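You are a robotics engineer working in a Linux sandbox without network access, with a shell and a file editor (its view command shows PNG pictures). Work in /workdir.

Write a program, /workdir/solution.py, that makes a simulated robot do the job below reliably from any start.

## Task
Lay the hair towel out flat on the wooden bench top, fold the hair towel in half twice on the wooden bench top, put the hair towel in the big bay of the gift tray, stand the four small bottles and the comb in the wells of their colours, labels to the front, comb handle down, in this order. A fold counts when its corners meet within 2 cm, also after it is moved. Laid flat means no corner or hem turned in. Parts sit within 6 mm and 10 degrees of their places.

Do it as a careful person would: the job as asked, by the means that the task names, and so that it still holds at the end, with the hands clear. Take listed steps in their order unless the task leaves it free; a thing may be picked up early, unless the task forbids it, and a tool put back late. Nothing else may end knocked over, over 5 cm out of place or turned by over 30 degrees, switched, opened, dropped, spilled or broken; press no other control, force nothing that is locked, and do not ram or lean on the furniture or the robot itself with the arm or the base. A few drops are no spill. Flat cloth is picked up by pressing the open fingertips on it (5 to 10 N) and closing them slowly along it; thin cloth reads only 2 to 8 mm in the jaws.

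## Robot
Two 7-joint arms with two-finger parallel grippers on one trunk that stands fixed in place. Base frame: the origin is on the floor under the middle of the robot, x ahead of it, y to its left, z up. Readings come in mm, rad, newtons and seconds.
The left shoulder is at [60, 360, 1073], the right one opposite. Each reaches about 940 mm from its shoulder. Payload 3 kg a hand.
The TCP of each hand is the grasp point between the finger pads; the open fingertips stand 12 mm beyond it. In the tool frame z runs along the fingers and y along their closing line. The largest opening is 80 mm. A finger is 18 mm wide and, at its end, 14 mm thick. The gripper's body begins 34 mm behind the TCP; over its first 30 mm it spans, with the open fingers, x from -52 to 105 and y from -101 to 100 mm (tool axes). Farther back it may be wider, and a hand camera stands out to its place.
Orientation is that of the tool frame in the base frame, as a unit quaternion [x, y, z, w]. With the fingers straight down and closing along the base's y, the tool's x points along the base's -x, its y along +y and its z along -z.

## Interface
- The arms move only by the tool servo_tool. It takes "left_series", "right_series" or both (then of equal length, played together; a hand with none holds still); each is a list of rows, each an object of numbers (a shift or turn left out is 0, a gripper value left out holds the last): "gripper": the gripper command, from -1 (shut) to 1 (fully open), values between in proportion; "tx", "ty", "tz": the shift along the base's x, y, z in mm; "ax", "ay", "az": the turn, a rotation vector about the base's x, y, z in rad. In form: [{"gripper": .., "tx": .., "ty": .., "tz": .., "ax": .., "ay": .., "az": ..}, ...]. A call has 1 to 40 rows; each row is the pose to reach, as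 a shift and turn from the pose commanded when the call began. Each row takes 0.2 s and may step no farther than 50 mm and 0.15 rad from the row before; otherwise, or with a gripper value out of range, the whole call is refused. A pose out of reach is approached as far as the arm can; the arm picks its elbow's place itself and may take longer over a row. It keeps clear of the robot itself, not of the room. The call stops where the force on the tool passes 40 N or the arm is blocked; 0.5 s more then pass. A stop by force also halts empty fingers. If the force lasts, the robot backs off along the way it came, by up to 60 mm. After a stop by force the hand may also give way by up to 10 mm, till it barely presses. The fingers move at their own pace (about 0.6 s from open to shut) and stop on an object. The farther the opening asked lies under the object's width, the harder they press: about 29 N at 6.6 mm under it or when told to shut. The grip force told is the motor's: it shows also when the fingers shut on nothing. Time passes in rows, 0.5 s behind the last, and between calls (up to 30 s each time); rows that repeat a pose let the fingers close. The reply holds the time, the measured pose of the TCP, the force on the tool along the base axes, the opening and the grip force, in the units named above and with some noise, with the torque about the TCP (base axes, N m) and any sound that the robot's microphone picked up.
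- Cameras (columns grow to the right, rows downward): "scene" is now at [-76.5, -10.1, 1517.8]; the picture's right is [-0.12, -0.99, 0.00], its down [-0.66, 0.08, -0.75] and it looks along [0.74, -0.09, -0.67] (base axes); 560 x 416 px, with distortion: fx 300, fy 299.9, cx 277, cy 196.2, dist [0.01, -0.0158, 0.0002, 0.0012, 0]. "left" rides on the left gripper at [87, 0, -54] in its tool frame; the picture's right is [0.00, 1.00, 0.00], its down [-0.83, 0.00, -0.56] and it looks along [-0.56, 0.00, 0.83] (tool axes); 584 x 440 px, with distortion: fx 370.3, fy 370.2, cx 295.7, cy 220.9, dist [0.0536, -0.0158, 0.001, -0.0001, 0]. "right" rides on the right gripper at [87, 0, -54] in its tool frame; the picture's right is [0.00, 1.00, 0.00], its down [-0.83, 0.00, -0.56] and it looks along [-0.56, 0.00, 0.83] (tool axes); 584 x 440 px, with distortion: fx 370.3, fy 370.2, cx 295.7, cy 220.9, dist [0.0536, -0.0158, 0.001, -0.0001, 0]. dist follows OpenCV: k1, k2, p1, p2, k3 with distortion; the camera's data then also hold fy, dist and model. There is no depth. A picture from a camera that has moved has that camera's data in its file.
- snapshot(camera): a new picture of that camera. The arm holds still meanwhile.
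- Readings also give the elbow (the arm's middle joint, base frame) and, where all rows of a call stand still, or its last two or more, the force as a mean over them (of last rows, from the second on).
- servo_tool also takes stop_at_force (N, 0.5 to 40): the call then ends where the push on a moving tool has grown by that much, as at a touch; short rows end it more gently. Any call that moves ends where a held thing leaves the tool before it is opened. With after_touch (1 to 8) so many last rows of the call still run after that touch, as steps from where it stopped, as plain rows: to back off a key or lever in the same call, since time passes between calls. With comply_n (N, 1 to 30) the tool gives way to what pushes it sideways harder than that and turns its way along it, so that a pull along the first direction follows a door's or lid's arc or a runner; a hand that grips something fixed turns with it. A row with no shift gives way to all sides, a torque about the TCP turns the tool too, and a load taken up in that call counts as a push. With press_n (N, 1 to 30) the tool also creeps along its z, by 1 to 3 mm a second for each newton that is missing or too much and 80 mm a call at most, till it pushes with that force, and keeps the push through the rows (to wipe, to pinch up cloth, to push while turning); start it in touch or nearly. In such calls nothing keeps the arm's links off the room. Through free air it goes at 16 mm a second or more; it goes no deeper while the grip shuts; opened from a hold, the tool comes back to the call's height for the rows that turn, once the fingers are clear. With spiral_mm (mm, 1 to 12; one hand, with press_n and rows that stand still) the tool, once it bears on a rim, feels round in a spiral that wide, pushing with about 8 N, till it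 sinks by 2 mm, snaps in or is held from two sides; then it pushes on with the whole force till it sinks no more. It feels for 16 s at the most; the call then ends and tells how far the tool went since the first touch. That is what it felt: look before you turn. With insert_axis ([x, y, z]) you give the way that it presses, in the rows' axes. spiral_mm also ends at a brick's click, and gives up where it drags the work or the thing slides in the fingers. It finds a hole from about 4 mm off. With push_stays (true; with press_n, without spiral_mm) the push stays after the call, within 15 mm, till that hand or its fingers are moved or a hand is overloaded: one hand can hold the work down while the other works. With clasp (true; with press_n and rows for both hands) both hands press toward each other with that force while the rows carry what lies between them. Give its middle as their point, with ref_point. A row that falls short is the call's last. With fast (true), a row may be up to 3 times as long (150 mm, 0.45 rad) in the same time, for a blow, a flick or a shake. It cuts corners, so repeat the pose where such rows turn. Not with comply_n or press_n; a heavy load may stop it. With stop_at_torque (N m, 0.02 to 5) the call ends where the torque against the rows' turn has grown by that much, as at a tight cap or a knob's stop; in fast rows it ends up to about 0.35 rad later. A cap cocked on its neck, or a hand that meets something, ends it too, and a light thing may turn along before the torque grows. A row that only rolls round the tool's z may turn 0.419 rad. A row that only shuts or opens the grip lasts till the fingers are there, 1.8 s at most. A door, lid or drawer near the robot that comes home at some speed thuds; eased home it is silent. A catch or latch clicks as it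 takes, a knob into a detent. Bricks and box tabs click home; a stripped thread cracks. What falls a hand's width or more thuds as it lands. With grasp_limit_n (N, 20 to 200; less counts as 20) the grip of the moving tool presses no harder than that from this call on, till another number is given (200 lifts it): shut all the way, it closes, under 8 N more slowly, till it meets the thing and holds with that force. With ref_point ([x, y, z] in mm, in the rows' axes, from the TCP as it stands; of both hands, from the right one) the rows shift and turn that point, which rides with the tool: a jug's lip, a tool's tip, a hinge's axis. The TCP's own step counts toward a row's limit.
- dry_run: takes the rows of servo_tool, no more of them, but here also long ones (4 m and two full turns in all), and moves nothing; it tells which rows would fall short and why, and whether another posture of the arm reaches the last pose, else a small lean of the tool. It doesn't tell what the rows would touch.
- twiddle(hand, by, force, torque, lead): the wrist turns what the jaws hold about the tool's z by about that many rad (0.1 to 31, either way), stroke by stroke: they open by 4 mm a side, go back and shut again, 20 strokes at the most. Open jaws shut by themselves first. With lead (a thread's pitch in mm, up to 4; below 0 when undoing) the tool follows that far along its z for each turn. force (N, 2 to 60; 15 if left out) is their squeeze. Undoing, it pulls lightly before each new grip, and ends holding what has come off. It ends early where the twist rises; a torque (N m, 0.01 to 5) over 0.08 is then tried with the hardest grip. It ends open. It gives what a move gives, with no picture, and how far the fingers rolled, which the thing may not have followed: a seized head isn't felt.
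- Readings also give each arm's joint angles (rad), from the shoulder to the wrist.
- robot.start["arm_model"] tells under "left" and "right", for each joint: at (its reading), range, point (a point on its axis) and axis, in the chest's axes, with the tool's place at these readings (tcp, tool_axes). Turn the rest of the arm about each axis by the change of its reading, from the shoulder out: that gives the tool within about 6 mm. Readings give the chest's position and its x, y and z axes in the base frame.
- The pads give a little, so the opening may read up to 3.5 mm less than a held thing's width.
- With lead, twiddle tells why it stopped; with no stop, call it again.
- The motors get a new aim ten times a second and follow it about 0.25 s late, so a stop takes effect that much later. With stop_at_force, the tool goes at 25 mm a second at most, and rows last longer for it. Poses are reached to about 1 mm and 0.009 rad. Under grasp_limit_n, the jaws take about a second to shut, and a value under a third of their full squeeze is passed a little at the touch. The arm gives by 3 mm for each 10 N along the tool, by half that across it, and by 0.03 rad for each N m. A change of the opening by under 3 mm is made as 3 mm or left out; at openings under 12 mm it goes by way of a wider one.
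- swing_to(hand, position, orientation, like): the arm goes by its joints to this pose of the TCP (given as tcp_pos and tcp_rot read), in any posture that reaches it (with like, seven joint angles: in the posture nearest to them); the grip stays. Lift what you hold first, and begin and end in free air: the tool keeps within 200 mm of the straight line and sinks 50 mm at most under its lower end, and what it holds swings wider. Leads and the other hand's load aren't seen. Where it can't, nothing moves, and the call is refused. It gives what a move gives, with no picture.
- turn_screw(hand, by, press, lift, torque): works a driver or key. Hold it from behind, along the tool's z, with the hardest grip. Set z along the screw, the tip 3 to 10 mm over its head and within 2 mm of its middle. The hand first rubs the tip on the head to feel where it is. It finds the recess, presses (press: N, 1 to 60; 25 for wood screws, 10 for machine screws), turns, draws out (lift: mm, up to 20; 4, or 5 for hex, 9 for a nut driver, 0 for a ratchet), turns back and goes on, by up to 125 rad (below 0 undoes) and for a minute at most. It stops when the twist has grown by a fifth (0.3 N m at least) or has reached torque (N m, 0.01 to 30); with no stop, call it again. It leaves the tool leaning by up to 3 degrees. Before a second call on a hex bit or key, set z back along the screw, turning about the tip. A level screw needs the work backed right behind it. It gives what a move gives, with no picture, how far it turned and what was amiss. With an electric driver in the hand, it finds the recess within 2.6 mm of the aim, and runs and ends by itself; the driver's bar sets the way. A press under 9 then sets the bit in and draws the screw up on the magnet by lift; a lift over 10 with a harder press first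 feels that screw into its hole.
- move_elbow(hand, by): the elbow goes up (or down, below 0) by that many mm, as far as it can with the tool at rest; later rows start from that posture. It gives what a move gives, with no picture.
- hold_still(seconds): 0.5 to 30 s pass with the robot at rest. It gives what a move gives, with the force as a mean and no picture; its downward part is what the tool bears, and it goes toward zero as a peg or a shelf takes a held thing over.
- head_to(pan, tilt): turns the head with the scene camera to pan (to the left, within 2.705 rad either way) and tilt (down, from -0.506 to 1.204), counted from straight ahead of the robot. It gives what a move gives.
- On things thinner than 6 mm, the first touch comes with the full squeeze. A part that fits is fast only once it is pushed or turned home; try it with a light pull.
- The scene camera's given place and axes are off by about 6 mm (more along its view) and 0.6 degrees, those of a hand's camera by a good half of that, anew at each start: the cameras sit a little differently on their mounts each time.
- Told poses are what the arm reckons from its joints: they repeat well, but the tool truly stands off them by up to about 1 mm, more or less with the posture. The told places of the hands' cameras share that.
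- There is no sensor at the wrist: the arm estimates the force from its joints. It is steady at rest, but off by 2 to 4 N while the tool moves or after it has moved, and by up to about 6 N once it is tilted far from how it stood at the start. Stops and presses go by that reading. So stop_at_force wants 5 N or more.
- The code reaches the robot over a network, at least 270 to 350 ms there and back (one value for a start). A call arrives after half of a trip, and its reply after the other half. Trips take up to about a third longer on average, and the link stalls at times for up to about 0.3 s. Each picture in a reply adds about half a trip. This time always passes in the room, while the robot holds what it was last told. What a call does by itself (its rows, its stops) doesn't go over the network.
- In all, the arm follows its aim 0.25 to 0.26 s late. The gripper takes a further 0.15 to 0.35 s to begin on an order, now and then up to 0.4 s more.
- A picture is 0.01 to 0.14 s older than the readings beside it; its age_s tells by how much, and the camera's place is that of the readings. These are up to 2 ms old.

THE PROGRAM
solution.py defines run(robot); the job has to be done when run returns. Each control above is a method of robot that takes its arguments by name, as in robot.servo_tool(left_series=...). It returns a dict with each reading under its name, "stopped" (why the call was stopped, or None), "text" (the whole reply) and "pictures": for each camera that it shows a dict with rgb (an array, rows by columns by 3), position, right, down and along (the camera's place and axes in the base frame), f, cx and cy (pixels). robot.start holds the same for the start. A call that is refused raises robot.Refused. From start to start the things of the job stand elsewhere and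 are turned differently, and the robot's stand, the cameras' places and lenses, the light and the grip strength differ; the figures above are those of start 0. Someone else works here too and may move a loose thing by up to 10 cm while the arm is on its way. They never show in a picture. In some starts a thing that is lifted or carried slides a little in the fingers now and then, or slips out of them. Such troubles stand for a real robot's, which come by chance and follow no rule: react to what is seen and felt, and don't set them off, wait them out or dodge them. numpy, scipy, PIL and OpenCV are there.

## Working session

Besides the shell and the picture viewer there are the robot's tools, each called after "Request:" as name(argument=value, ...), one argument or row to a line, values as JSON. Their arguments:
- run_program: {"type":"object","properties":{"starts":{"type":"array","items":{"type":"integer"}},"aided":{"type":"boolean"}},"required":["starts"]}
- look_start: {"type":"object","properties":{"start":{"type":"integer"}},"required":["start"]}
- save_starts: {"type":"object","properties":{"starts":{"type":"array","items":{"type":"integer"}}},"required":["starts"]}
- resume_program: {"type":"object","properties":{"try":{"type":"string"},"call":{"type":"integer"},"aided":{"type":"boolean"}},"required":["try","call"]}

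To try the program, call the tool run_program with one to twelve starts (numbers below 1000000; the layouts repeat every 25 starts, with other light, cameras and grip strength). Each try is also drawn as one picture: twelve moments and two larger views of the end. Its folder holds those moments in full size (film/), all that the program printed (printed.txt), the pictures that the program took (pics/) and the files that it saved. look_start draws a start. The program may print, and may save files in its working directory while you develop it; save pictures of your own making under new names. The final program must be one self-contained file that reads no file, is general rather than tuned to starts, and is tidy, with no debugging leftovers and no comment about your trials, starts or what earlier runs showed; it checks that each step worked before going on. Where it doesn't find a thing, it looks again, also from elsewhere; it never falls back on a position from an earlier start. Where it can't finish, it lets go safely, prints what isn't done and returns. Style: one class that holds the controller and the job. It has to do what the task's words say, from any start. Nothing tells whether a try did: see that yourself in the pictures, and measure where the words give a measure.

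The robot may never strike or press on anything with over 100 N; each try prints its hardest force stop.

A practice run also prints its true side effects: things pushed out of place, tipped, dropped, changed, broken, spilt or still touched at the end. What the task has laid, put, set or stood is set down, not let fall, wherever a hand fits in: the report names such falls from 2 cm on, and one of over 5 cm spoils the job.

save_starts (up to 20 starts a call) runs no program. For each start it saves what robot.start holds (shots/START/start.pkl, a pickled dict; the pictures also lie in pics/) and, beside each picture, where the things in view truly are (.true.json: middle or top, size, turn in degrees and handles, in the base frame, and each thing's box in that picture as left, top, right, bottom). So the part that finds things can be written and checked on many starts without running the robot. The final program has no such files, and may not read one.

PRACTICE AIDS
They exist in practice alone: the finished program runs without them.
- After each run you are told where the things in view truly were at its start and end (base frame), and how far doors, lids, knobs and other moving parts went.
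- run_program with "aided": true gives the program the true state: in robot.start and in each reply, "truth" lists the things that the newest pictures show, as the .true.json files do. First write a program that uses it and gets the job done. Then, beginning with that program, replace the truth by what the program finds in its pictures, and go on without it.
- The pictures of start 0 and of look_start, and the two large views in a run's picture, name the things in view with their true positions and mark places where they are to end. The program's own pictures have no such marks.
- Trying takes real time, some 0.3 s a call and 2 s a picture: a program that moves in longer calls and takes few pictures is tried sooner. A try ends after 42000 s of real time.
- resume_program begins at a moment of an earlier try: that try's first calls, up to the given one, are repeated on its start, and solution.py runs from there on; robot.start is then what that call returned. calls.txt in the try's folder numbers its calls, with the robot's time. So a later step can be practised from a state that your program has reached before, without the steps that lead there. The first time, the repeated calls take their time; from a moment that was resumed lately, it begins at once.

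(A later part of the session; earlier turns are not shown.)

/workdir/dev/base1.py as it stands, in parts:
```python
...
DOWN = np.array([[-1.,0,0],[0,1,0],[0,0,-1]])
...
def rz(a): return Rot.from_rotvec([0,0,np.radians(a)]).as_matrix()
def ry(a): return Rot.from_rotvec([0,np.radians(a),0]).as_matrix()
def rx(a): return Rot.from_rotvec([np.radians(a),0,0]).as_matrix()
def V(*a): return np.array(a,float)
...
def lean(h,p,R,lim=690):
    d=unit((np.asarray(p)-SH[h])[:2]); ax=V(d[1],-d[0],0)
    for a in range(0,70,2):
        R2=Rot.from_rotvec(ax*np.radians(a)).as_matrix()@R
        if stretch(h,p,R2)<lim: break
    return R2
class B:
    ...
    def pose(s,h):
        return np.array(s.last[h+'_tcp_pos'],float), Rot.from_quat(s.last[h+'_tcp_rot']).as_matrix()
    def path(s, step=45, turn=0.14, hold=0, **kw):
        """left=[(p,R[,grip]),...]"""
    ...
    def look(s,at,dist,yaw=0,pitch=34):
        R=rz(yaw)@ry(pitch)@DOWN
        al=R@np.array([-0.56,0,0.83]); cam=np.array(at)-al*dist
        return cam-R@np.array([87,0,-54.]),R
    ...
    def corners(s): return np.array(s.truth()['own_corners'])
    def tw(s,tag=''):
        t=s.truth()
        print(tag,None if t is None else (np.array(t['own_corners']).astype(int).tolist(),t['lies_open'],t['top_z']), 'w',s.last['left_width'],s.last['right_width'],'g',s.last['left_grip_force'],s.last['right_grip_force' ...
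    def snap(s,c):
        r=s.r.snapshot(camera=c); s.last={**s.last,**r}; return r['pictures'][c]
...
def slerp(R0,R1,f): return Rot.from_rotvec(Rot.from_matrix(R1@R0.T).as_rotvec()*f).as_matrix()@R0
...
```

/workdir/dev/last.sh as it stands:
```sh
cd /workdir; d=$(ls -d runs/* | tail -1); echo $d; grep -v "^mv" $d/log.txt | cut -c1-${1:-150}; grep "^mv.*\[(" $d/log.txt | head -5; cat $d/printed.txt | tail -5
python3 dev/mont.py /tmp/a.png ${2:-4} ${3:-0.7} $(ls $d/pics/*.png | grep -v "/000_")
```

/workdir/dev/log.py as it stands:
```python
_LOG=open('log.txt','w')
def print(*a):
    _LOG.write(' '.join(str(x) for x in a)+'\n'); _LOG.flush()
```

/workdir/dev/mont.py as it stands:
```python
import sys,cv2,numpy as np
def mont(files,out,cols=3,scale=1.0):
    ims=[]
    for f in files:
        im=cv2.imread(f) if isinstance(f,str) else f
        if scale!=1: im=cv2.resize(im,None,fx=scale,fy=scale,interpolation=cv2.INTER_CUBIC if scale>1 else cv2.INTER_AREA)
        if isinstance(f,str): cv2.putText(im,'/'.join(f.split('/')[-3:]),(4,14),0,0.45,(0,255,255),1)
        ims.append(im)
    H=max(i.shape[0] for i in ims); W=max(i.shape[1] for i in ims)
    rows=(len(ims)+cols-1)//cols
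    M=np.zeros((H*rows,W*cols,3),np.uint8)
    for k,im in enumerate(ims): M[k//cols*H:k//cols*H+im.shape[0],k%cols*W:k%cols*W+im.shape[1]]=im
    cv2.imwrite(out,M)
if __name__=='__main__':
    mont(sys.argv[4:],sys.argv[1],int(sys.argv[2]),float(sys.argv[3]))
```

```bash
cd /workdir && cat runs/016*/log.txt
```

```text
left [0.232, 0.389, -0.047, 2.4, 0.045, 0.354, -1.422]
left 30 every row is in reach
left 45 every row is in reach
left 55 left hand would fall short: row 3 (row 3: joint 5 at its end (1 is at the shoulder); short by 59.0 mm and 0.0 rad; no clear posture reaches the last pose from here; it does with the tool turned by [0.0, 0.262, 0.0] rad about the base axes)
left 70 left hand would fall short: row 2, 3 (row 2: joint 5 at its end (1 is at the shoulder); short by 8.0 mm and 0.262 rad; another posture of the arm reaches the last pose)
right [0.309, 0.599, 0.291, 2.039, -0.323, 0.534, -0.738]
right 30 every row is in reach
right 45 every row is in reach
right 55 every row is in reach
right 70 every row is in reach
mv {'l': [468, 293, 817], 'r': [469, -40, 794]} [(52, 1), (41, 1)]  t 97.7 w 60.4 59.5 wall 17
t: 97.7
left_tcp_pos: [467.6, 293.3, 817.1]
left_tcp_rot: [0.627, 0.631, 0.325, 0.32]
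left_ft_force: [-0.5, -0.3, -2.7]
left_torque: [0.17, -0.35, 0.26]
left_width: 60.4
left_grip_force: 0.1
left_joint angles: [-1.021, 0.417, 1.059, 2.784, -2.854, 0.857, 1.084]
left_elbow: [208.0, 463.1, 1346.0]
left hand out of reach, approached as far as the arm can: row 10 (row 10: joint 5 at its end (1 is at the shoulder); short by 24.0 mm and 0.017 rad)
right_tcp_pos: [468.6, -39.5, 793.7]
right_tcp_rot: [-0.626, 0.631, -0.325, 0.323]
right_ft_force: [0.6, -1.5, -0.5]
right_torque: [0.4, 0.03, 0.14]
right_width: 59.5
right_grip_force: 0.0
right_joint angles: [1.215, 0.501, -0.412, 2.346, -2.093, 0.604, 1.347]
right_elbow: [167.0, -167.0, 1314.0]
left joints allow a turn about the tool's z of: [4.887, -1.222]
right joints allow a turn about the tool's z of: [0.698, -6.283]
chest position: [-0.1, 0.1, 1073.0]
chest axes: [[1.0, 0.0, 0.0], [0.0, 1.0, 0.0], [0.0, 0.0, 1.0]]
head pan, tilt: [0.014, 0.728]
dict_keys(['stopped', 'text', 't', 'left_tcp_pos', 'left_tcp_rot', 'left_ft_force', 'left_torque', 'left_width', 'left_grip_force', 'left_joint angles', 'left_elbow', 'right_tcp_pos', 'right_tcp_rot', 'right_ft_force', 'right_torque', 'right_width', 'right_grip_force', 'right_joint angles', 'right_elbow', "left joints allow a turn about the tool's z of", "right joints allow a turn about the tool's z of", 'chest position', 'chest axes', 'head pan, tilt', 'pictures', 'arm_model'])
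```

```bash
cd /workdir && cat > dev/exp5.py <<'EOF'
def top(b,x=680):
    b.path(left=([500,b.y0+620,1050],None,80),right=b.look([x,b.y0+270,780],400,30,0)+(80,))
    b.snap('right'); b.tw('top')
    c=b.corners(); print('gaps',[[round(np.linalg.norm(c[i,:2]-c[j,:2])) for j in range(i)] for i in range(4)])
sg={'left':-1,'right':1}
def joints(b): print('J',b.last['left_joint angles'],b.last['right_joint angles'])
def fold1(b):
    R={h:rz(90*sg[h])@DOWN for h in sg}
    c=b.corners()[:,:2]
    near={'left':c[2],'right':c[3]}; far={'left':c[1],'right':c[0]}
    G={h:ry(-35)@R[h] for h in sg}
    y={h:near[h][1]+35*sg[h] for h in sg}
    b.path(**{h:[(b.pose(h)[0]+[0,0,40],None,50),(V(478,y[h],820),G[h],50),(V(503,y[h],780),G[h],50)] for h in sg}); joints(b)
    b.snap('left'); b.tw('at')
    b.last=b.r.servo_tool(**{h+'_series':[{'gripper':-1}] for h in sg}); b.tw('shut'); b.snap('left');b.snap('right')
    W={}
    for h in sg:
        p0=b.pose(h)[0]; e=V(far[h][0]-25,far[h][1]+35*sg[h],808)
        R1=lean(h,e,R[h],705)
        W[h]=[(p0+(e-p0)*(1-np.cos(np.pi*f))/2+V(0,0,100*np.sin(np.pi*f)),slerp(G[h],R1,min(1,f*1.5))) for f in np.linspace(0,1,9)[1:]]
    b.path(**W,step=30,hold=1); b.tw('over'); b.snap('left'); b.snap('right'); joints(b)
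    b.path(**{h:(b.pose(h)[0]+V(12,0,2),None,30) for h in far},hold=1); b.tw('open'); b.snap('left')
    b.path(**{h:(b.pose(h)[0]+V(5,0,70),None) for h in far}); b.tw('up')
def run(robot):
    b=B(robot); b.y0=-150
    b.snap('right')
    fold1(b)
    top(b)
EOF
cat dev/log.py dev/base1.py dev/vis.py dev/exp5.py > solution.py; sed -i 's/ | grep -v "\/000_")/ | grep -v "\/000_" | tail -n +${4:-1})/' dev/last.sh
```

```text
(no output)
```

Request:
resume_program(
  try="015_start13",
  call=33,
  aided=true,
)

```text
start 13: the program ran to its end; ended at 110 s after 14 calls; force stops 1, the hardest at 56 N; side effects: none; picture: runs/017_start13/film.png
truly, at the start (base frame, mm): hair towel middle [658.0, 52.0, 803.0], its own corners [[772.0, 98.0, 783.0], [638.0, 38.0, 785.0], [567.0, 146.0, 784.0], [727.0, -64.0, 784.0]], 24% lying open; wooden bench top top [770.0, -150.0, 780.0], turned -90.0 degrees; big bay of the gift tray top [667.0, -240.0, 784.0], turned -90.0 degrees; mini shampoo middle [763.0, -448.0, 833.0], turned -107.0 degrees; mini conditioner middle [628.0, -495.0, 841.0], turned -105.0 degrees; hair oil middle [604.0, -593.0, 821.0], turned -2.0 degrees; hair serum middle [568.0, -515.0, 833.0], turned -90.0 degrees; comb middle [568.0, -459.0, 855.0], turned -90.0 degrees; kit board middle [600.0, -455.0, 795.0], turned -90.0 degrees; gift tray middle [705.0, -240.0, 798.0], turned -90.0 degrees
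truly, at the end (base frame, mm): hair towel middle [720.0, 127.0, 786.0], its own corners [[789.0, -74.0, 783.0], [768.0, 338.0, 783.0], [802.0, 330.0, 783.0], [799.0, -77.0, 799.0]], 52% lying open; wooden bench top top [770.0, -150.0, 780.0], turned -90.0 degrees; big bay of the gift tray top [667.0, -240.0, 784.0], turned -90.0 degrees; mini shampoo middle [763.0, -448.0, 833.0], turned -107.0 degrees; mini conditioner middle [628.0, -495.0, 841.0], turned -105.0 degrees; hair oil middle [604.0, -593.0, 821.0], turned -2.0 degrees; hair serum middle [568.0, -515.0, 833.0], turned -90.0 degrees; comb middle [568.0, -459.0, 855.0], turned -90.0 degrees; gift tray middle [705.0, -240.0, 798.0], turned -90.0 degrees; sponge middle [850.0, 520.0, 796.0]
truly, parts that move: flip lid turns from 0 (shut) to 165 (open) degrees: 0 at the start, 0 to 0 on the way, 0 at the end
```

```bash
cd /workdir && sh dev/last.sh 200 4 0.7 2
```

```text
runs/017_start13
J [-1.112, 0.764, 1.009, 2.55, -2.475, 0.625, 0.426] [1.091, 0.6, -0.499, 2.169, -1.84, 0.131, 0.981]
at ([[790, -79, 783], [786, 334, 783], [494, 328, 786], [498, -75, 784]], 0.98, 786.0) w 50.4 49.8 g 0.0 0.8 F [-0.7, 1.9, 0.6] [-2.2, -3.4, 6.2]
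shut ([[784, -76, 783], [767, 338, 783], [489, 326, 803], [496, -72, 791]], 0.95, 805.0) w 2.9 9.3 g 39.7 39.3 F [-0.5, 1.5, 1.0] [0.7, -2.3, 2.9]
over ([[784, -76, 783], [767, 338, 783], [765, 331, 824], [752, -67, 795]], 0.49, 824.0) w 2.8 2.9 g 40.3 40.2 F [0.6, 2.6, 0.2] [-1.5, -1.9, -0.2]
J [-0.583, 1.108, 0.902, 1.473, -0.953, 1.033, -1.023] [0.312, 1.08, 0.18, 1.072, -0.188, 1.004, -1.072]
open ([[789, -74, 783], [768, 338, 783], [791, 326, 821], [787, -77, 811]], 0.51, 821.0) w 29.8 29.9 g 0.1 0.0 F [0.6, 2.2, -1.7] [-1.4, -1.9, 0.1]
up ([[789, -74, 783], [768, 338, 783], [802, 330, 783], [799, -77, 799]], 0.52, 799.0) w 29.8 29.9 g 0.0 0.1 F [0.0, 0.0, -0.5] [-1.1, -1.2, -0.8]
top ([[789, -74, 783], [768, 338, 783], [802, 330, 783], [799, -77, 799]], 0.52, 799.0) w 80.0 79.8 g 0.1 0.0 F [1.6, 1.4, -0.4] [-0.4, -1.0, -1.3]
gaps [[], [413], [404, 35], [10, 416, 407]]
```

View /tmp/a.png

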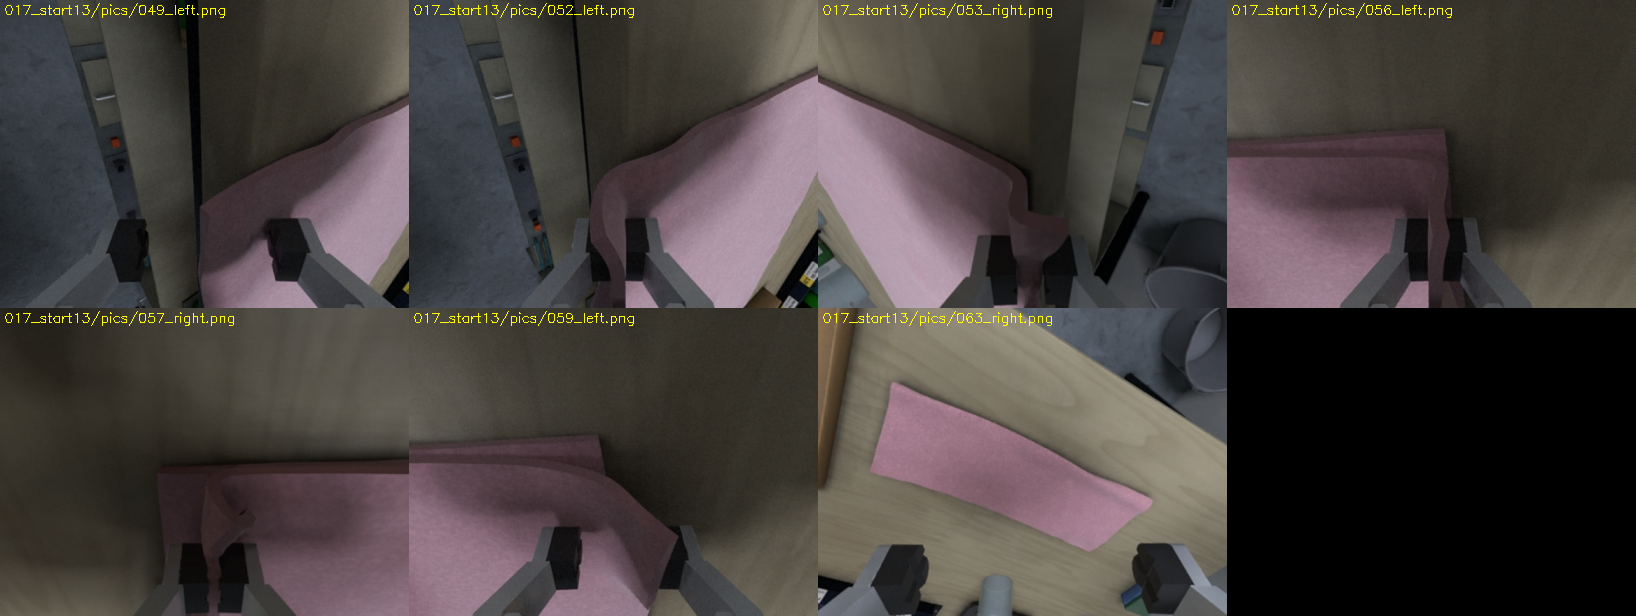

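```bash
cd /workdir && grep "^mv" runs/017*/log.txt | head -3; cat > dev/exp6.py <<'EOF'
def top(b,x=680):
    b.path(left=([500,b.y0+620,1050],None,80),right=b.look([x,b.y0+270,780],400,30,0)+(80,))
    b.snap('right'); b.tw('top')
    c=b.corners(); print('gaps',[[round(np.linalg.norm(c[i,:2]-c[j,:2])) for j in range(i)] for i in range(4)])
sg={'left':-1,'right':1}
def joints(b): print('J',b.last['left_joint angles'],b.last['right_joint angles'])
def plough(b,hands,op,d,press=7,n=6):
    rows={h+'_series':[{'gripper':op/40-1}]*3+[{'gripper':op*(1-f)/40-1,'tx':d[h][0]*f*op/2,'ty':d[h][1]*f*op/2} for f in list(np.arange(1,n+1)/n)+[1,1,1]] for h in hands}
    b.last=b.r.servo_tool(**rows,press_n=press); b.tw('shut %s %s'%([np.round(b.pose(h)[0]).tolist() for h in hands],b.last['t']))
def fold1(b):
    R={h:rz(90*sg[h])@DOWN for h in sg}
    c=b.corners()[:,:2]
    near={'left':c[2],'right':c[3]}; far={'left':c[1],'right':c[0]}
    G={h:ry(-3)@R[h] for h in sg}
    op=44
    P={h:near[h]+V(op/2-8,30*sg[h]) for h in sg}
    b.path(**{h:[(V(*P[h],860),G[h],op),(V(*P[h],800),G[h],op)] for h in sg}); joints(b)
    plough(b,sg,op,{h:V(1,0) for h in sg}); b.snap('left');b.snap('right')
    W={}
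    c=b.corners()[:,:2];far={'left':c[1],'right':c[0]}
    for h in sg:
        p0=b.pose(h)[0]; e=V(far[h][0]-40,far[h][1]+30*sg[h],812)
        R1=lean(h,e,R[h],705)
        W[h]=[(p0+(e-p0)*(1-np.cos(np.pi*f))/2+V(0,0,100*np.sin(np.pi*f)),slerp(G[h],R1,min(1,f*1.5))) for f in np.linspace(0,1,9)[1:]]
    b.path(**W,step=30,hold=1); b.tw('over'); b.snap('left'); b.snap('right'); joints(b)
    b.path(**{h:(b.pose(h)[0]+V(15,0,2),None,40) for h in far},hold=1); b.tw('open'); b.snap('left'); b.snap('right')
    b.path(**{h:(b.pose(h)[0]+V(10,0,70),None) for h in far}); b.tw('up')
def run(robot):
    b=B(robot); b.y0=-150
    b.snap('right')
    fold1(b)
    top(b,740)
EOF
cat dev/log.py dev/base1.py dev/vis.py dev/exp6.py > solution.py
```

```text
mv {'l': [500, 295, 779], 'r': [502, -40, 779]}   t 94.2 w 50.4 49.8 wall 11
mv {'l': [764, 299, 807], 'r': [765, -44, 806]}   t 101.9 w 2.8 2.9 wall 39
mv {'l': [775, 299, 808], 'r': [777, -44, 808]}   t 104.6 w 29.8 29.9 wall 47
```

Request:
resume_program(
  try="010_start13",
  call=30,
  aided=true,
)

```text
start 13: the program ran to its end; ended at 105 s after 14 calls; force stops 0; side effects: none; picture: runs/018_start13/film.png
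truly, at the start (base frame, mm): hair towel middle [658.0, 52.0, 803.0], its own corners [[772.0, 98.0, 783.0], [638.0, 38.0, 785.0], [567.0, 146.0, 784.0], [727.0, -64.0, 784.0]], 24% lying open; wooden bench top top [770.0, -150.0, 780.0], turned -90.0 degrees; big bay of the gift tray top [667.0, -240.0, 784.0], turned -90.0 degrees; mini shampoo middle [763.0, -448.0, 833.0], turned -107.0 degrees; mini conditioner middle [628.0, -495.0, 841.0], turned -105.0 degrees; hair oil middle [604.0, -593.0, 821.0], turned -2.0 degrees; hair serum middle [568.0, -515.0, 833.0], turned -90.0 degrees; comb middle [568.0, -459.0, 855.0], turned -90.0 degrees; kit board middle [600.0, -455.0, 795.0], turned -90.0 degrees; gift tray middle [705.0, -240.0, 798.0], turned -90.0 degrees
truly, at the end (base frame, mm): hair towel middle [779.0, 127.0, 786.0], its own corners [[841.0, -80.0, 783.0], [839.0, 336.0, 783.0], [850.0, 336.0, 790.0], [848.0, -80.0, 797.0]], 51% lying open; wooden bench top top [770.0, -150.0, 780.0], turned -90.0 degrees; big bay of the gift tray top [667.0, -240.0, 784.0], turned -90.0 degrees; mini shampoo middle [763.0, -448.0, 833.0], turned -107.0 degrees; mini conditioner middle [628.0, -495.0, 841.0], turned -105.0 degrees; hair oil middle [604.0, -593.0, 821.0], turned -2.0 degrees; hair serum middle [568.0, -515.0, 833.0], turned -90.0 degrees; comb middle [568.0, -459.0, 855.0], turned -90.0 degrees; gift tray middle [705.0, -240.0, 798.0], turned -90.0 degrees; sponge middle [850.0, 520.0, 796.0]
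```

```bash
cd /workdir && sh dev/last.sh 200 4 0.7 3
```

```text
runs/018_start13
J [0.211, 0.401, -0.077, 2.381, 0.073, 0.314, -1.496] [0.291, 0.581, 0.257, 2.059, -0.354, 0.492, -0.756]
shut [[588.0, 298.0, 795.0], [587.0, -43.0, 795.0]] 89.8 ([[840, -82, 783], [837, 336, 783], [576, 323, 796], [581, -70, 783]], 0.93, 798.0) w 7.9 4.1 g 11.5 40.3 F [-1.2, -0.1, 5.7] [-3.4, -1.0, 7.4]
over ([[840, -81, 783], [839, 336, 783], [784, 333, 811], [796, -81, 797]], 0.5, 811.0) w 7.7 4.0 g 10.6 40.5 F [-0.2, -1.3, -0.3] [-1.8, 1.9, 2.4]
J [0.106, 0.927, -0.045, 1.337, 0.051, 0.88, -1.525] [0.264, 1.189, 0.251, 0.888, -0.269, 1.026, -1.082]
open ([[841, -80, 783], [839, 336, 783], [830, 328, 827], [832, -77, 814]], 0.5, 827.0) w 39.7 40.0 g 0.1 0.0 F [-0.6, 0.9, -0.6] [-1.0, -2.0, 0.3]
up ([[841, -80, 783], [839, 336, 783], [850, 336, 790], [848, -80, 797]], 0.51, 799.0) w 39.7 40.0 g 0.0 0.1 F [0.1, 1.2, -1.9] [-1.0, -2.6, 1.3]
top ([[841, -80, 783], [839, 336, 783], [850, 336, 790], [848, -80, 797]], 0.51, 799.0) w 79.8 80.0 g 0.1 0.1 F [1.1, 1.3, -0.8] [-1.3, -1.7, 0.7]
gaps [[], [416], [416, 11], [7, 416, 416]]
mv {'l': [821, 308, 881], 'r': [822, -54, 869]} [(11, 0)]  t 100.4 w 39.7 40.0 wall 50
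```

View /tmp/a.png

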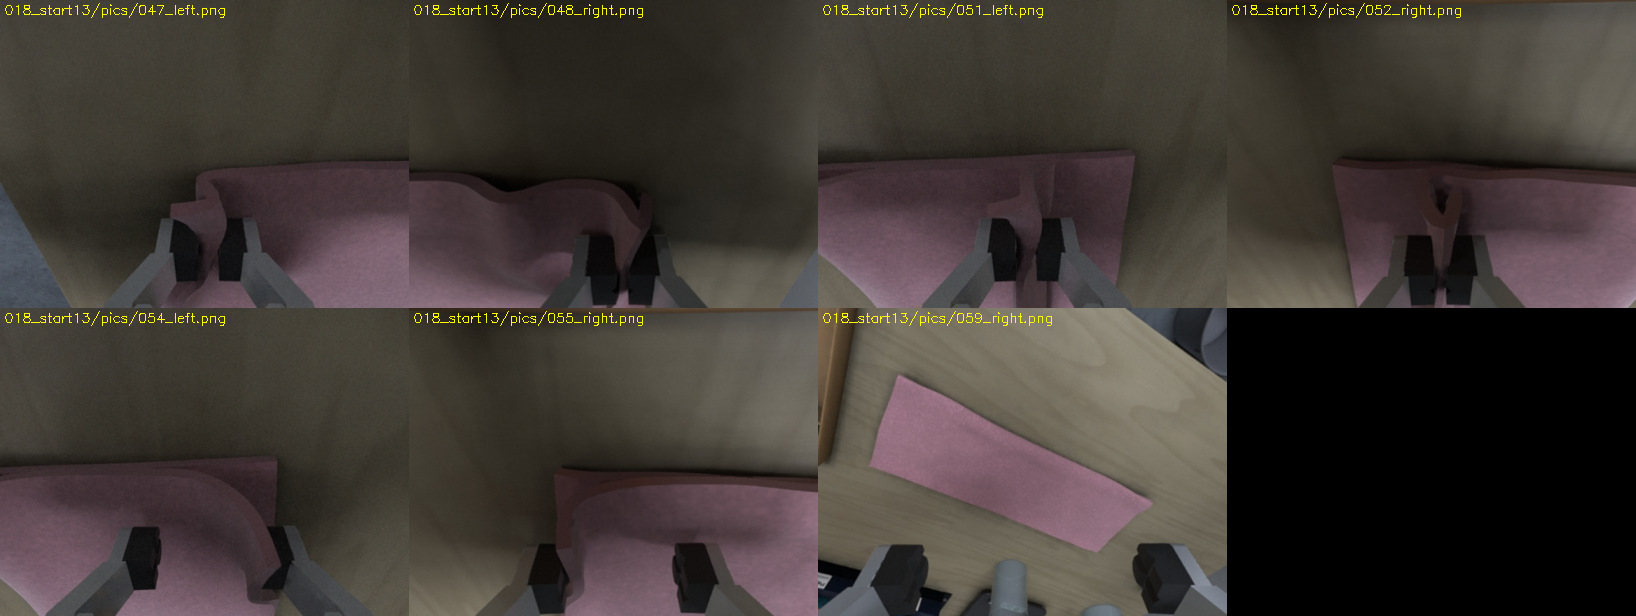

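```bash
cd /workdir && tail -3 runs/018*/calls.txt; cat > dev/exp7.py <<'EOF'
def top(b,x=680,y=270,d=400):
    b.path(left=([500,b.y0+620,1050],None,80),right=b.look([x,b.y0+y,780],d,30,0)+(80,))
    b.snap('right'); b.tw('top')
    c=b.corners(); print('gaps',[[round(np.linalg.norm(c[i,:2]-c[j,:2])) for j in range(i)] for i in range(4)])
sg={'left':-1,'right':1}
def joints(b): print('J',b.last['left_joint angles'],b.last['right_joint angles'])
def plough(b,hands,op,d,press=7,n=6):
    rows={h+'_series':[{'gripper':op/40-1}]*3+[{'gripper':op*(1-f)/40-1,'tx':d[h][0]*f*op/2,'ty':d[h][1]*f*op/2} for f in list(np.arange(1,n+1)/n)+[1,1,1]] for h in hands}
    b.last=b.r.servo_tool(**rows,press_n=press); b.tw('shut %s %s'%([np.round(b.pose(h)[0]).tolist() for h in hands],b.last['t']))
    b.last=b.r.servo_tool(**{h+'_series':[{'gripper':-1}] for h in hands},grasp_limit_n=60); b.tw('shut %s %s'%([np.round(b.pose(h)[0]).tolist() for h in hands],b.last['t']))
def fold2(b):
    c=b.corners()[:,:2]
    xm=c[:,0].mean()-70; yr=(c[0,1]+c[3,1])/2; yl=(c[1,1]+c[2,1])/2
    op=56; G=rx(-5)@DOWN; P=V(xm,yl+6-op/2)
    b.path(right=([450,-350,1100],DOWN),left=(V(*P,900),G,op))
    b.path(left=(V(*P,803),G,op)); b.snap('left')
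    plough(b,['left'],op,{'left':V(0,-1)}); b.snap('left')
    p0=b.pose('left')[0]; e=V(xm,yr+62,825); R1=lean('left',e,DOWN,705)
    w=[(p0+(e-p0)*(1-np.cos(np.pi*f))/2+V(0,0,140*np.sin(np.pi*f)),slerp(G,R1,f)) for f in np.linspace(0,1,9)[1:]]
    b.path(left=w[:3],step=30); b.tw('mid'); b.snap('left'); b.snap('scene')
    b.path(left=w[3:],step=30); b.tw('over'); b.snap('left')
    b.path(left=(e+V(0,-20,2),None,50),hold=1); b.tw('open'); b.snap('left')
    b.path(left=(e+V(-10,-30,80),None)); b.snap('left')
def run(robot):
    b=B(robot); b.y0=-150
    b.snap('right')
    fold2(b)
    top(b,760,170,300)
EOF
cat dev/log.py dev/base1.py dev/vis.py dev/exp7.py > solution.py
```

```text
42 100.4 s servo_tool
43 104.0 s servo_tool
44 104.4 s snapshot
```

Request:
resume_program(
  try="018_start13",
  call=43,
  aided=true,
)

```text
start 13: the program ran to its end; ended at 132 s after 18 calls; force stops 0; side effects: none; picture: runs/019_start13/film.png
truly, at the start (base frame, mm): hair towel middle [658.0, 52.0, 803.0], its own corners [[772.0, 98.0, 783.0], [638.0, 38.0, 785.0], [567.0, 146.0, 784.0], [727.0, -64.0, 784.0]], 24% lying open; wooden bench top top [770.0, -150.0, 780.0], turned -90.0 degrees; big bay of the gift tray top [667.0, -240.0, 784.0], turned -90.0 degrees; mini shampoo middle [763.0, -448.0, 833.0], turned -107.0 degrees; mini conditioner middle [628.0, -495.0, 841.0], turned -105.0 degrees; hair oil middle [604.0, -593.0, 821.0], turned -2.0 degrees; hair serum middle [568.0, -515.0, 833.0], turned -90.0 degrees; comb middle [568.0, -459.0, 855.0], turned -90.0 degrees; kit board middle [600.0, -455.0, 795.0], turned -90.0 degrees; gift tray middle [705.0, -240.0, 798.0], turned -90.0 degrees
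truly, at the end (base frame, mm): hair towel middle [781.0, 14.0, 793.0], its own corners [[841.0, -80.0, 783.0], [842.0, -82.0, 805.0], [849.0, -100.0, 794.0], [850.0, -80.0, 789.0]], 27% lying open; wooden bench top top [770.0, -150.0, 780.0], turned -90.0 degrees; big bay of the gift tray top [667.0, -240.0, 784.0], turned -90.0 degrees; mini shampoo middle [763.0, -448.0, 833.0], turned -107.0 degrees; mini conditioner middle [628.0, -495.0, 841.0], turned -105.0 degrees; hair oil middle [604.0, -593.0, 821.0], turned -2.0 degrees; hair serum middle [568.0, -515.0, 833.0], turned -90.0 degrees; comb middle [568.0, -459.0, 855.0], turned -90.0 degrees; gift tray middle [705.0, -240.0, 798.0], turned -90.0 degrees; lab beaker middle [995.0, 225.0, 827.0], turned -180.0 degrees; sponge middle [850.0, 520.0, 796.0]
truly, parts that move: flip lid turns from 0 (shut) to 165 (open) degrees: 0 at the start, 0 to 0 on the way, 0 at the end; flip lid turns from 0 (shut) to 165 (open) degrees: 0 at the start, 0 to 0 on the way, 0 at the end; flip lid turns from 0 (shut) to 165 (open) degrees: 0 at the start, 0 to 0 on the way, 0 at the end; kitchen scale tare button slides from 0 (shut) to 2 (open) mm: -0 at the start, -0 to -0 on the way, -0 at the end; flip lid turns from 0 (shut) to 165 (open) degrees: 0 at the start, 0 to 0 on the way, 0 at the end
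```

```bash
cd /workdir && sh dev/last.sh 200 4 0.7 2
```

```text
runs/019_start13
shut [[775.0, 284.0, 797.0]] 115.1 ([[841, -80, 783], [812, 319, 783], [828, 326, 789], [848, -80, 797]], 0.48, 809.0) w 8.0 80.0 g 20.2 0.1 F [-0.6, 0.7, 5.6] [-0.9, -1.6, -1.2]
shut [[775.0, 284.0, 797.0]] 116.2 ([[841, -80, 783], [812, 319, 783], [828, 326, 789], [848, -80, 797]], 0.48, 809.0) w 8.0 80.0 g 20.9 0.1 F [-0.5, 0.6, 5.6] [-1.0, -1.6, -1.1]
mid ([[841, -80, 783], [817, 223, 915], [835, 227, 923], [848, -80, 797]], 0.36, 943.0) w 7.8 80.0 g 19.3 0.0 F [1.1, 1.4, -1.8] [-0.5, -1.4, -1.2]
over ([[841, -80, 783], [820, 9, 808], [839, 12, 820], [849, -80, 795]], 0.25, 837.0) w 7.8 80.0 g 19.6 0.0 F [-1.1, 0.4, -0.7] [-0.9, -1.4, -0.9]
open ([[841, -80, 783], [839, -76, 819], [848, -92, 818], [850, -80, 793]], 0.25, 845.0) w 49.6 80.0 g 0.0 0.0 F [0.6, -0.3, -0.5] [-1.1, -1.8, -0.6]
top ([[841, -80, 783], [842, -82, 805], [849, -100, 794], [850, -80, 789]], 0.27, 824.0) w 79.6 80.0 g 0.0 0.0 F [1.7, 0.5, -2.6] [0.8, -1.6, -0.6]
gaps [[], [2], [22, 19], [9, 8, 20]]
mv {'l': [775, 191, 930]} [(5, 1)]  t 119.0 w 7.8 80.0 wall 34
```

View /tmp/a.png

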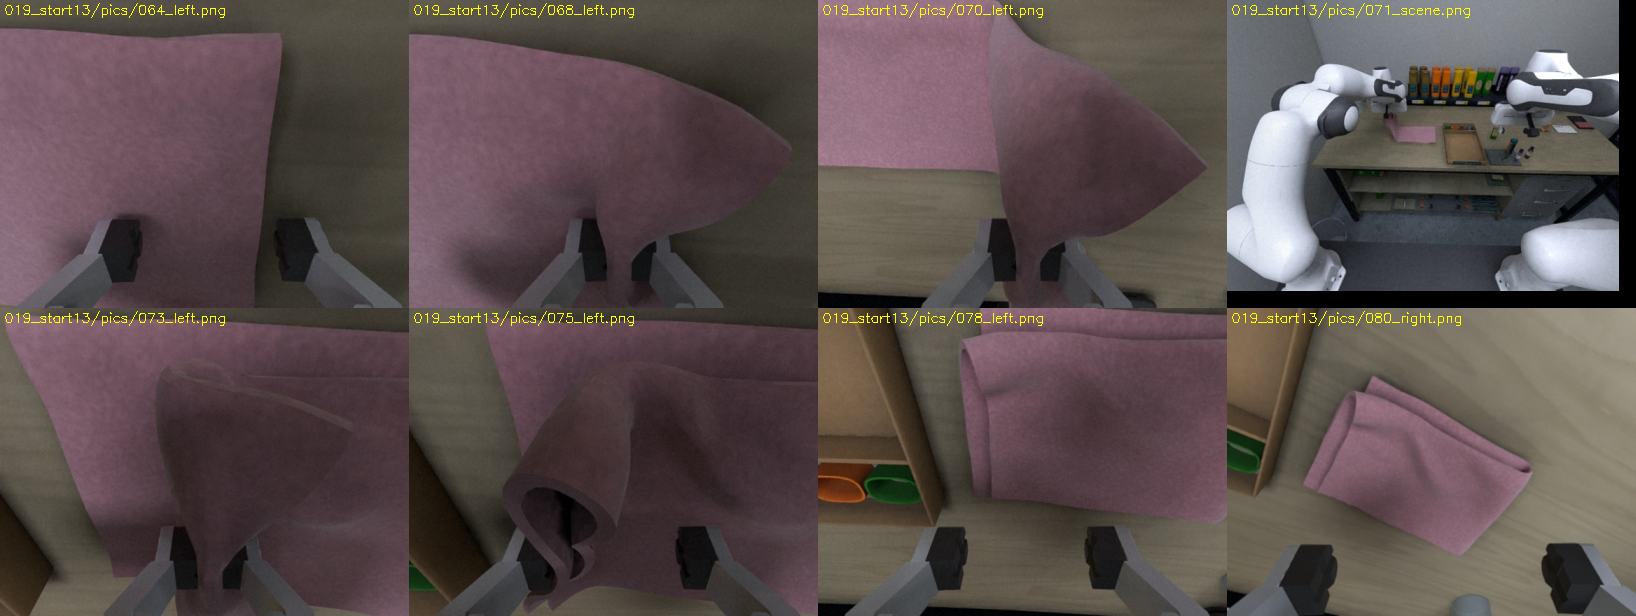

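```bash
cd /workdir && tail -2 runs/019*/calls.txt; cat > dev/common.py <<'EOF'
sg={'left':-1,'right':1}
def gaps(b,tag='gaps'):
    c=b.corners(); print(tag,'rel',np.round(c[1:]-c[0]).astype(int).tolist(),'max',round(max(np.linalg.norm(p[:2]-q[:2]) for p in c for q in c),1))
def top(b,x=680,y=270,d=400):
    b.path(left=([500,b.y0+620,1050],None,80),right=b.look([x,b.y0+y,780],d,30,0)+(80,))
    b.snap('right'); b.tw('top'); gaps(b)
def joints(b): print('J',b.last['left_joint angles'],b.last['right_joint angles'])
def plough(b,hands,op,d,press=7,n=6):
    rows={h+'_series':[{'gripper':op/40-1}]*3+[{'gripper':op*(1-f)/40-1,'tx':d[h][0]*f*op/2,'ty':d[h][1]*f*op/2} for f in list(np.arange(1,n+1)/n)+[1,1,1]] for h in hands}
    b.last=b.r.servo_tool(**rows,press_n=press); b.tw('shut %s %s'%([np.round(b.pose(h)[0]).tolist() for h in hands],b.last['t']))
EOF
cat > dev/exp8.py <<'EOF'
def carry(b):
    c=b.corners()[:,:2]
    xm=c[:,0].mean()-55; yr=c[:,1].min()
    op=76; G=rx(5)@DOWN; P=V(xm,yr-2+op/2)
    b.path(right=(V(*P,900),G,op))
    b.path(right=(V(*P,812),G,op)); b.snap('right')
    plough(b,['right'],op,{'right':V(0,1)},press=9,n=8); b.snap('right'); gaps(b)
    p0=b.pose('right')[0]; yb=b.y0-90
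    R=rz(90)@DOWN
    b.path(right=[(p0+V(-10,10,80),DOWN),(p0+V(-60,50,170),DOWN),(V(600,p0[1],1040),rz(45)@DOWN),(V(490,yb,1030),R)],step=30,hold=2); b.tw('hang'); gaps(b); b.snap('scene'); b.snap('right')
    b.path(right=[(V(520,yb,980),R),(V(600,yb,920),R),(V(670,yb,860),R),(V(715,yb,828),R)],step=25); b.tw('laid'); gaps(b); b.snap('right')
    b.path(right=(V(735,yb,830),None,70),hold=1); b.tw('open'); gaps(b); b.snap('right')
    b.path(right=(V(740,yb,920),None)); b.snap('right')
def run(robot):
    b=B(robot); b.y0=-150
    b.snap('right')
    carry(b)
    top(b,667,-90,300)
EOF
cat > dev/mk.sh <<'EOF'
cd /workdir; cat dev/log.py dev/base1.py dev/vis.py dev/common.py "$@" > solution.py
EOF
sh dev/mk.sh dev/exp8.py
```

```text
60 131.3 s servo_tool
61 131.7 s snapshot
```

Request:
resume_program(
  try="019_start13",
  call=60,
  aided=true,
)

```text
start 13: the program ran to its end; ended at 158 s after 17 calls; force stops 0; side effects: none; picture: runs/020_start13/film.png
truly, at the start (base frame, mm): hair towel middle [658.0, 52.0, 803.0], its own corners [[772.0, 98.0, 783.0], [638.0, 38.0, 785.0], [567.0, 146.0, 784.0], [727.0, -64.0, 784.0]], 24% lying open; wooden bench top top [770.0, -150.0, 780.0], turned -90.0 degrees; big bay of the gift tray top [667.0, -240.0, 784.0], turned -90.0 degrees; mini shampoo middle [763.0, -448.0, 833.0], turned -107.0 degrees; mini conditioner middle [628.0, -495.0, 841.0], turned -105.0 degrees; hair oil middle [604.0, -593.0, 821.0], turned -2.0 degrees; hair serum middle [568.0, -515.0, 833.0], turned -90.0 degrees; comb middle [568.0, -459.0, 855.0], turned -90.0 degrees; kit board middle [600.0, -455.0, 795.0], turned -90.0 degrees; gift tray middle [705.0, -240.0, 798.0], turned -90.0 degrees
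truly, at the end (base frame, mm): hair towel middle [668.0, -235.0, 800.0], its own corners [[604.0, -281.0, 786.0], [786.0, -192.0, 819.0], [795.0, -183.0, 819.0], [791.0, -199.0, 787.0]], 27% lying open; wooden bench top top [770.0, -150.0, 780.0], turned -90.0 degrees; big bay of the gift tray top [667.0, -240.0, 784.0], turned -90.0 degrees; mini shampoo middle [763.0, -448.0, 833.0], turned -107.0 degrees; mini conditioner middle [628.0, -495.0, 841.0], turned -105.0 degrees; hair oil middle [604.0, -593.0, 821.0], turned -2.0 degrees; hair serum middle [568.0, -515.0, 833.0], turned -90.0 degrees; comb middle [568.0, -459.0, 855.0], turned -90.0 degrees; gift tray middle [705.0, -240.0, 798.0], turned -90.0 degrees; kit board middle [600.0, -455.0, 795.0], turned -90.0 degrees; sponge middle [850.0, 520.0, 796.0]
```

```bash
cd /workdir && sh dev/last.sh 200 4 0.7 3
```

```text
runs/020_start13
shut [[792.0, -26.0, 803.0]] 139.1 ([[842, -84, 783], [827, -49, 841], [815, -68, 792], [821, -61, 797]], 0.24, 841.0) w 79.6 10.4 g 0.1 37.1 F [0.5, -0.3, -2.5] [-1.5, -4.3, 8.6]
gaps rel [[-15, 35, 59], [-27, 16, 9], [-21, 23, 14]] max 38.1
hang ([[543, -290, 817], [503, -199, 1063], [528, -204, 1014], [522, -206, 1010]], 0.12, 1063.0) w 79.6 10.1 g 0.1 35.3 F [-0.6, 0.8, -0.3] [-1.1, -1.3, -1.8]
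gaps rel [[-40, 91, 246], [-15, 86, 197], [-21, 84, 193]] max 99.4
laid ([[589, -282, 786], [729, -200, 869], [756, -206, 820], [749, -207, 815]], 0.23, 869.0) w 79.6 10.1 g 0.1 35.9 F [0.3, 0.7, -1.6] [-1.5, -1.5, 0.9]
gaps rel [[140, 82, 83], [167, 76, 34], [160, 75, 29]] max 183.5
open ([[604, -281, 786], [767, -190, 840], [795, -195, 824], [791, -199, 787]], 0.26, 847.0) w 79.6 70.4 g 0.1 0.0 F [0.5, -0.2, -0.6] [-0.2, -1.5, -1.1]
gaps rel [[163, 91, 54], [191, 86, 38], [187, 82, 1]] max 209.5
top ([[604, -281, 786], [786, -192, 819], [795, -183, 819], [791, -199, 787]], 0.27, 830.0) w 79.6 80.0 g 0.0 0.0 F [0.0, 0.9, -0.8] [-0.1, 0.0, 0.2]
gaps rel [[182, 89, 33], [191, 98, 33], [187, 82, 1]] max 214.7
mv {'r': [488, -239, 1024]} [(7, 0)]  t 145.2 w 79.6 10.1 wall 51
```

View /tmp/a.png

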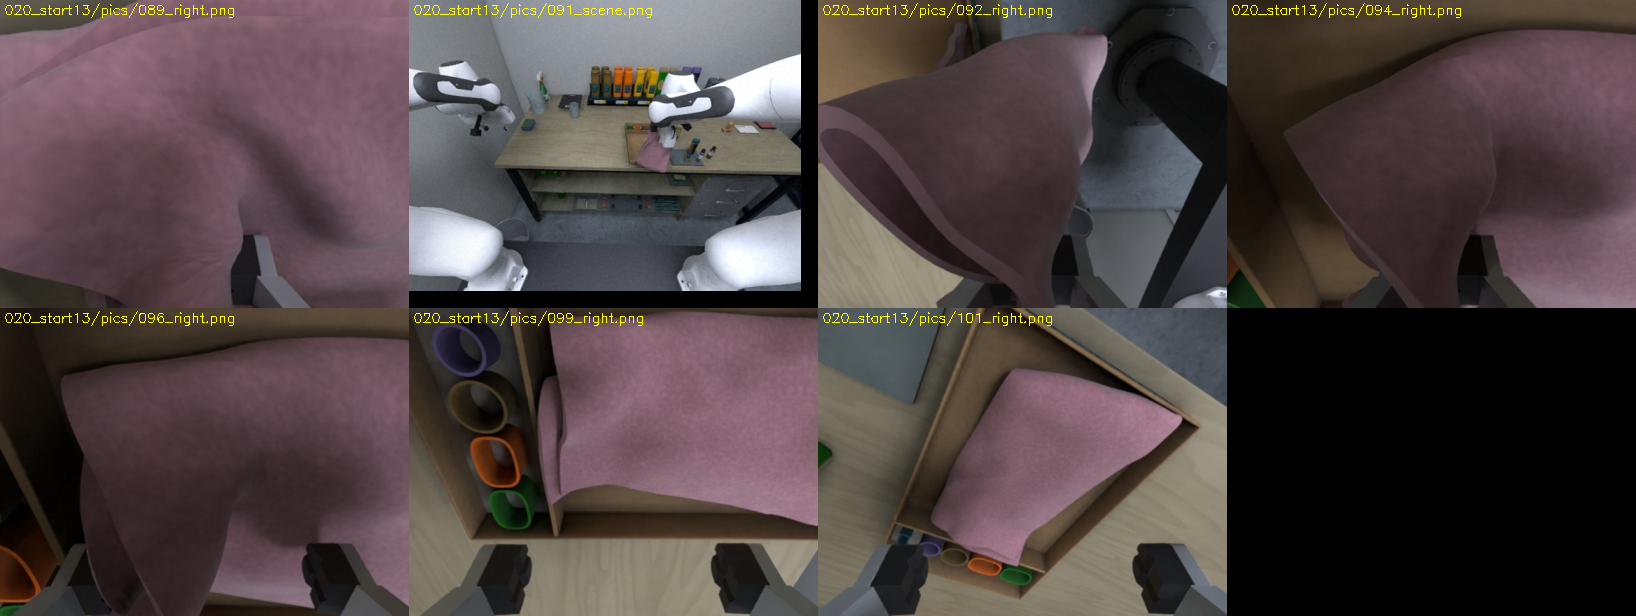

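```bash
cd /workdir && cat > dev/exp9.py <<'EOF'
def slide(b):
    c=b.corners()[:,:2]
    P=V(c[:,0].mean()-65,c[:,1].mean()+95)
    R=rz(45)@DOWN
    b.path(right=([450,-350,1100],DOWN),left=(V(*P,900),R,70))
    b.path(left=(V(*P,815),R,70))
    b.last=b.r.servo_tool(left_series=[{'tx':0}]*5,press_n=3); b.tw('pressed %s'%b.pose('left')[0]); gaps(b); b.snap('left')
    p=b.pose('left')[0]
    b.path(left=(V(680,60,p[2]),rz(-45)@DOWN),step=15,turn=0.1); b.tw('turned'); gaps(b); b.snap('left')
    b.path(left=(V(585,60,p[2]),None),step=15); b.tw('dragged'); gaps(b); b.snap('left')
    b.path(left=(V(585,60,900),None))
def run(robot):
    b=B(robot); b.y0=-150
    b.snap('right'); gaps(b)
    slide(b)
    top(b,590,210,300)
EOF
sh dev/mk.sh dev/exp9.py
```

```text
(no output)
```

Request:
resume_program(
  try="019_start13",
  call=60,
  aided=true,
)

```text
start 13: the program ran to its end; ended at 152 s after 12 calls; force stops 0; side effects: none; picture: runs/021_start13/film.png
truly, at the start (base frame, mm): hair towel middle [658.0, 52.0, 803.0], its own corners [[772.0, 98.0, 783.0], [638.0, 38.0, 785.0], [567.0, 146.0, 784.0], [727.0, -64.0, 784.0]], 24% lying open; wooden bench top top [770.0, -150.0, 780.0], turned -90.0 degrees; big bay of the gift tray top [667.0, -240.0, 784.0], turned -90.0 degrees; mini shampoo middle [763.0, -448.0, 833.0], turned -107.0 degrees; mini conditioner middle [628.0, -495.0, 841.0], turned -105.0 degrees; hair oil middle [604.0, -593.0, 821.0], turned -2.0 degrees; hair serum middle [568.0, -515.0, 833.0], turned -90.0 degrees; comb middle [568.0, -459.0, 855.0], turned -90.0 degrees; kit board middle [600.0, -455.0, 795.0], turned -90.0 degrees; gift tray middle [705.0, -240.0, 798.0], turned -90.0 degrees
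truly, at the end (base frame, mm): hair towel middle [590.0, 60.0, 792.0], its own corners [[499.0, -4.0, 777.0], [493.0, -4.0, 803.0], [478.0, -12.0, 787.0], [497.0, -12.0, 786.0]], 27% lying open; wooden bench top top [770.0, -150.0, 780.0], turned -90.0 degrees; big bay of the gift tray top [667.0, -240.0, 784.0], turned -90.0 degrees; mini shampoo middle [763.0, -448.0, 833.0], turned -107.0 degrees; mini conditioner middle [628.0, -495.0, 841.0], turned -105.0 degrees; hair oil middle [604.0, -593.0, 821.0], turned -2.0 degrees; hair serum middle [568.0, -515.0, 833.0], turned -90.0 degrees; comb middle [568.0, -459.0, 855.0], turned -90.0 degrees; gift tray middle [705.0, -240.0, 798.0], turned -90.0 degrees; sponge middle [850.0, 520.0, 796.0]
```

```bash
cd /workdir && sh dev/last.sh 200 4 0.7 3
```

```text
runs/021_start13
gaps rel [[1, -2, 22], [8, -20, 11], [9, 0, 6]] max 21.5
pressed [781.   10.  807.8] ([[841, -80, 783], [842, -82, 806], [849, -99, 794], [850, -80, 789]], 0.27, 824.0) w 69.6 80.0 g 0.1 0.0 F [-0.4, 2.3, 2.2] [-1.1, -0.1, -0.6]
gaps rel [[1, -2, 23], [8, -19, 11], [9, 0, 6]] max 20.6
turned ([[593, -7, 783], [591, -6, 806], [574, -15, 793], [593, -15, 789]], 0.27, 822.0) w 69.6 80.0 g 0.1 0.1 F [2.5, -0.1, 2.3] [-1.0, 0.0, -1.0]
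gaps rel [[-2, 1, 23], [-19, -8, 10], [0, -8, 6]] max 20.6
dragged ([[500, -4, 778], [496, -4, 804], [479, -12, 788], [499, -13, 786]], 0.26, 820.0) w 69.6 80.0 g 0.1 0.0 F [1.7, 1.3, 1.3] [-0.7, -0.5, -0.7]
gaps rel [[-4, 0, 26], [-21, -8, 10], [-1, -9, 8]] max 22.5
top ([[499, -4, 777], [493, -4, 803], [478, -12, 787], [497, -12, 786]], 0.27, 818.0) w 79.6 80.0 g 0.1 0.1 F [-1.3, 0.7, -0.1] [-0.3, -1.1, -0.4]
gaps rel [[-6, 0, 26], [-21, -8, 10], [-2, -8, 9]] max 22.5
```

View /tmp/a.png

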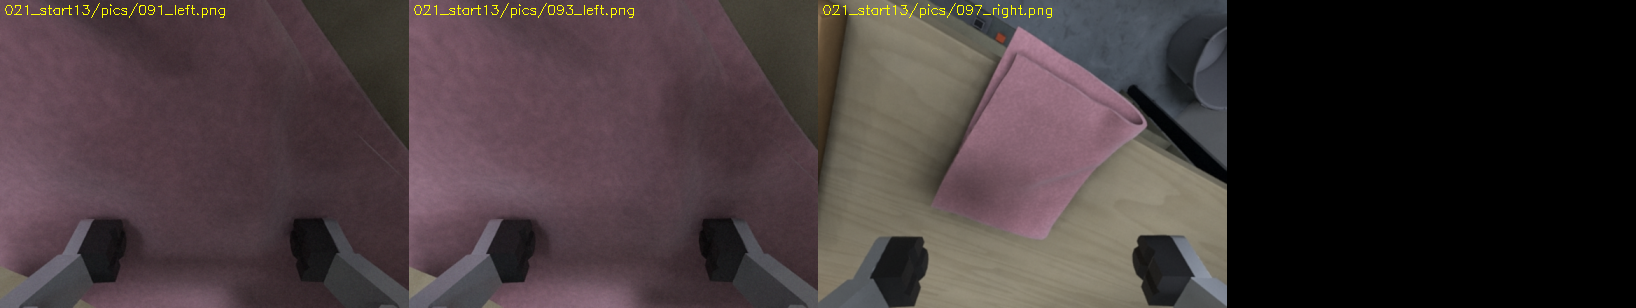

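```bash
cd /workdir && tail -2 runs/021*/calls.txt; cat > dev/exp10.py <<'EOF'
def carry(b):
    c=b.corners()[:,:2]
    y=c[:,1].mean()+55
    R=rz(90)@DOWN; G=ry(-48)@R; d=G[:,2]
    T=V(520,y,792)-12*d
    b.path(right=[(V(470,y,900),R,80),(T+V(-50,0,40),G),(T+V(-45,0,0),G),(T,G)],step=30); joints(b); b.snap('right'); gaps(b)
    b.last=b.r.servo_tool(right_series=[{'gripper':-1}],grasp_limit_n=60); b.tw('shut'); gaps(b); b.snap('right')
    yb=b.y0-90-12
    H=V(770,yb,1020)
    b.path(right=[(T+V(5,0,50),G),(V(570,y,950),ry(-20)@R),(V(650,y,1030),R),(H,lean('right',H,R))],step=35,hold=2); b.tw('hang'); gaps(b); b.snap('scene'); joints(b)
    E=ry(-15)@R
    b.path(right=[(V(740,yb,965),E),(V(690,yb,900),E),(V(630,yb,845),E),(V(585,yb,822),E)],step=25); b.tw('laid'); gaps(b); b.snap('right'); joints(b)
    b.path(right=(V(572,yb,828),None,40),hold=1); b.tw('open'); gaps(b); b.snap('right')
    b.path(right=(V(555,yb,900),None)); b.snap('right')
def run(robot):
    b=B(robot); b.y0=-150
    b.snap('right'); gaps(b)
    carry(b)
    top(b,667,-90,300)
EOF
sh dev/mk.sh dev/exp10.py
```

```text
71 151.0 s servo_tool
72 151.3 s snapshot
```

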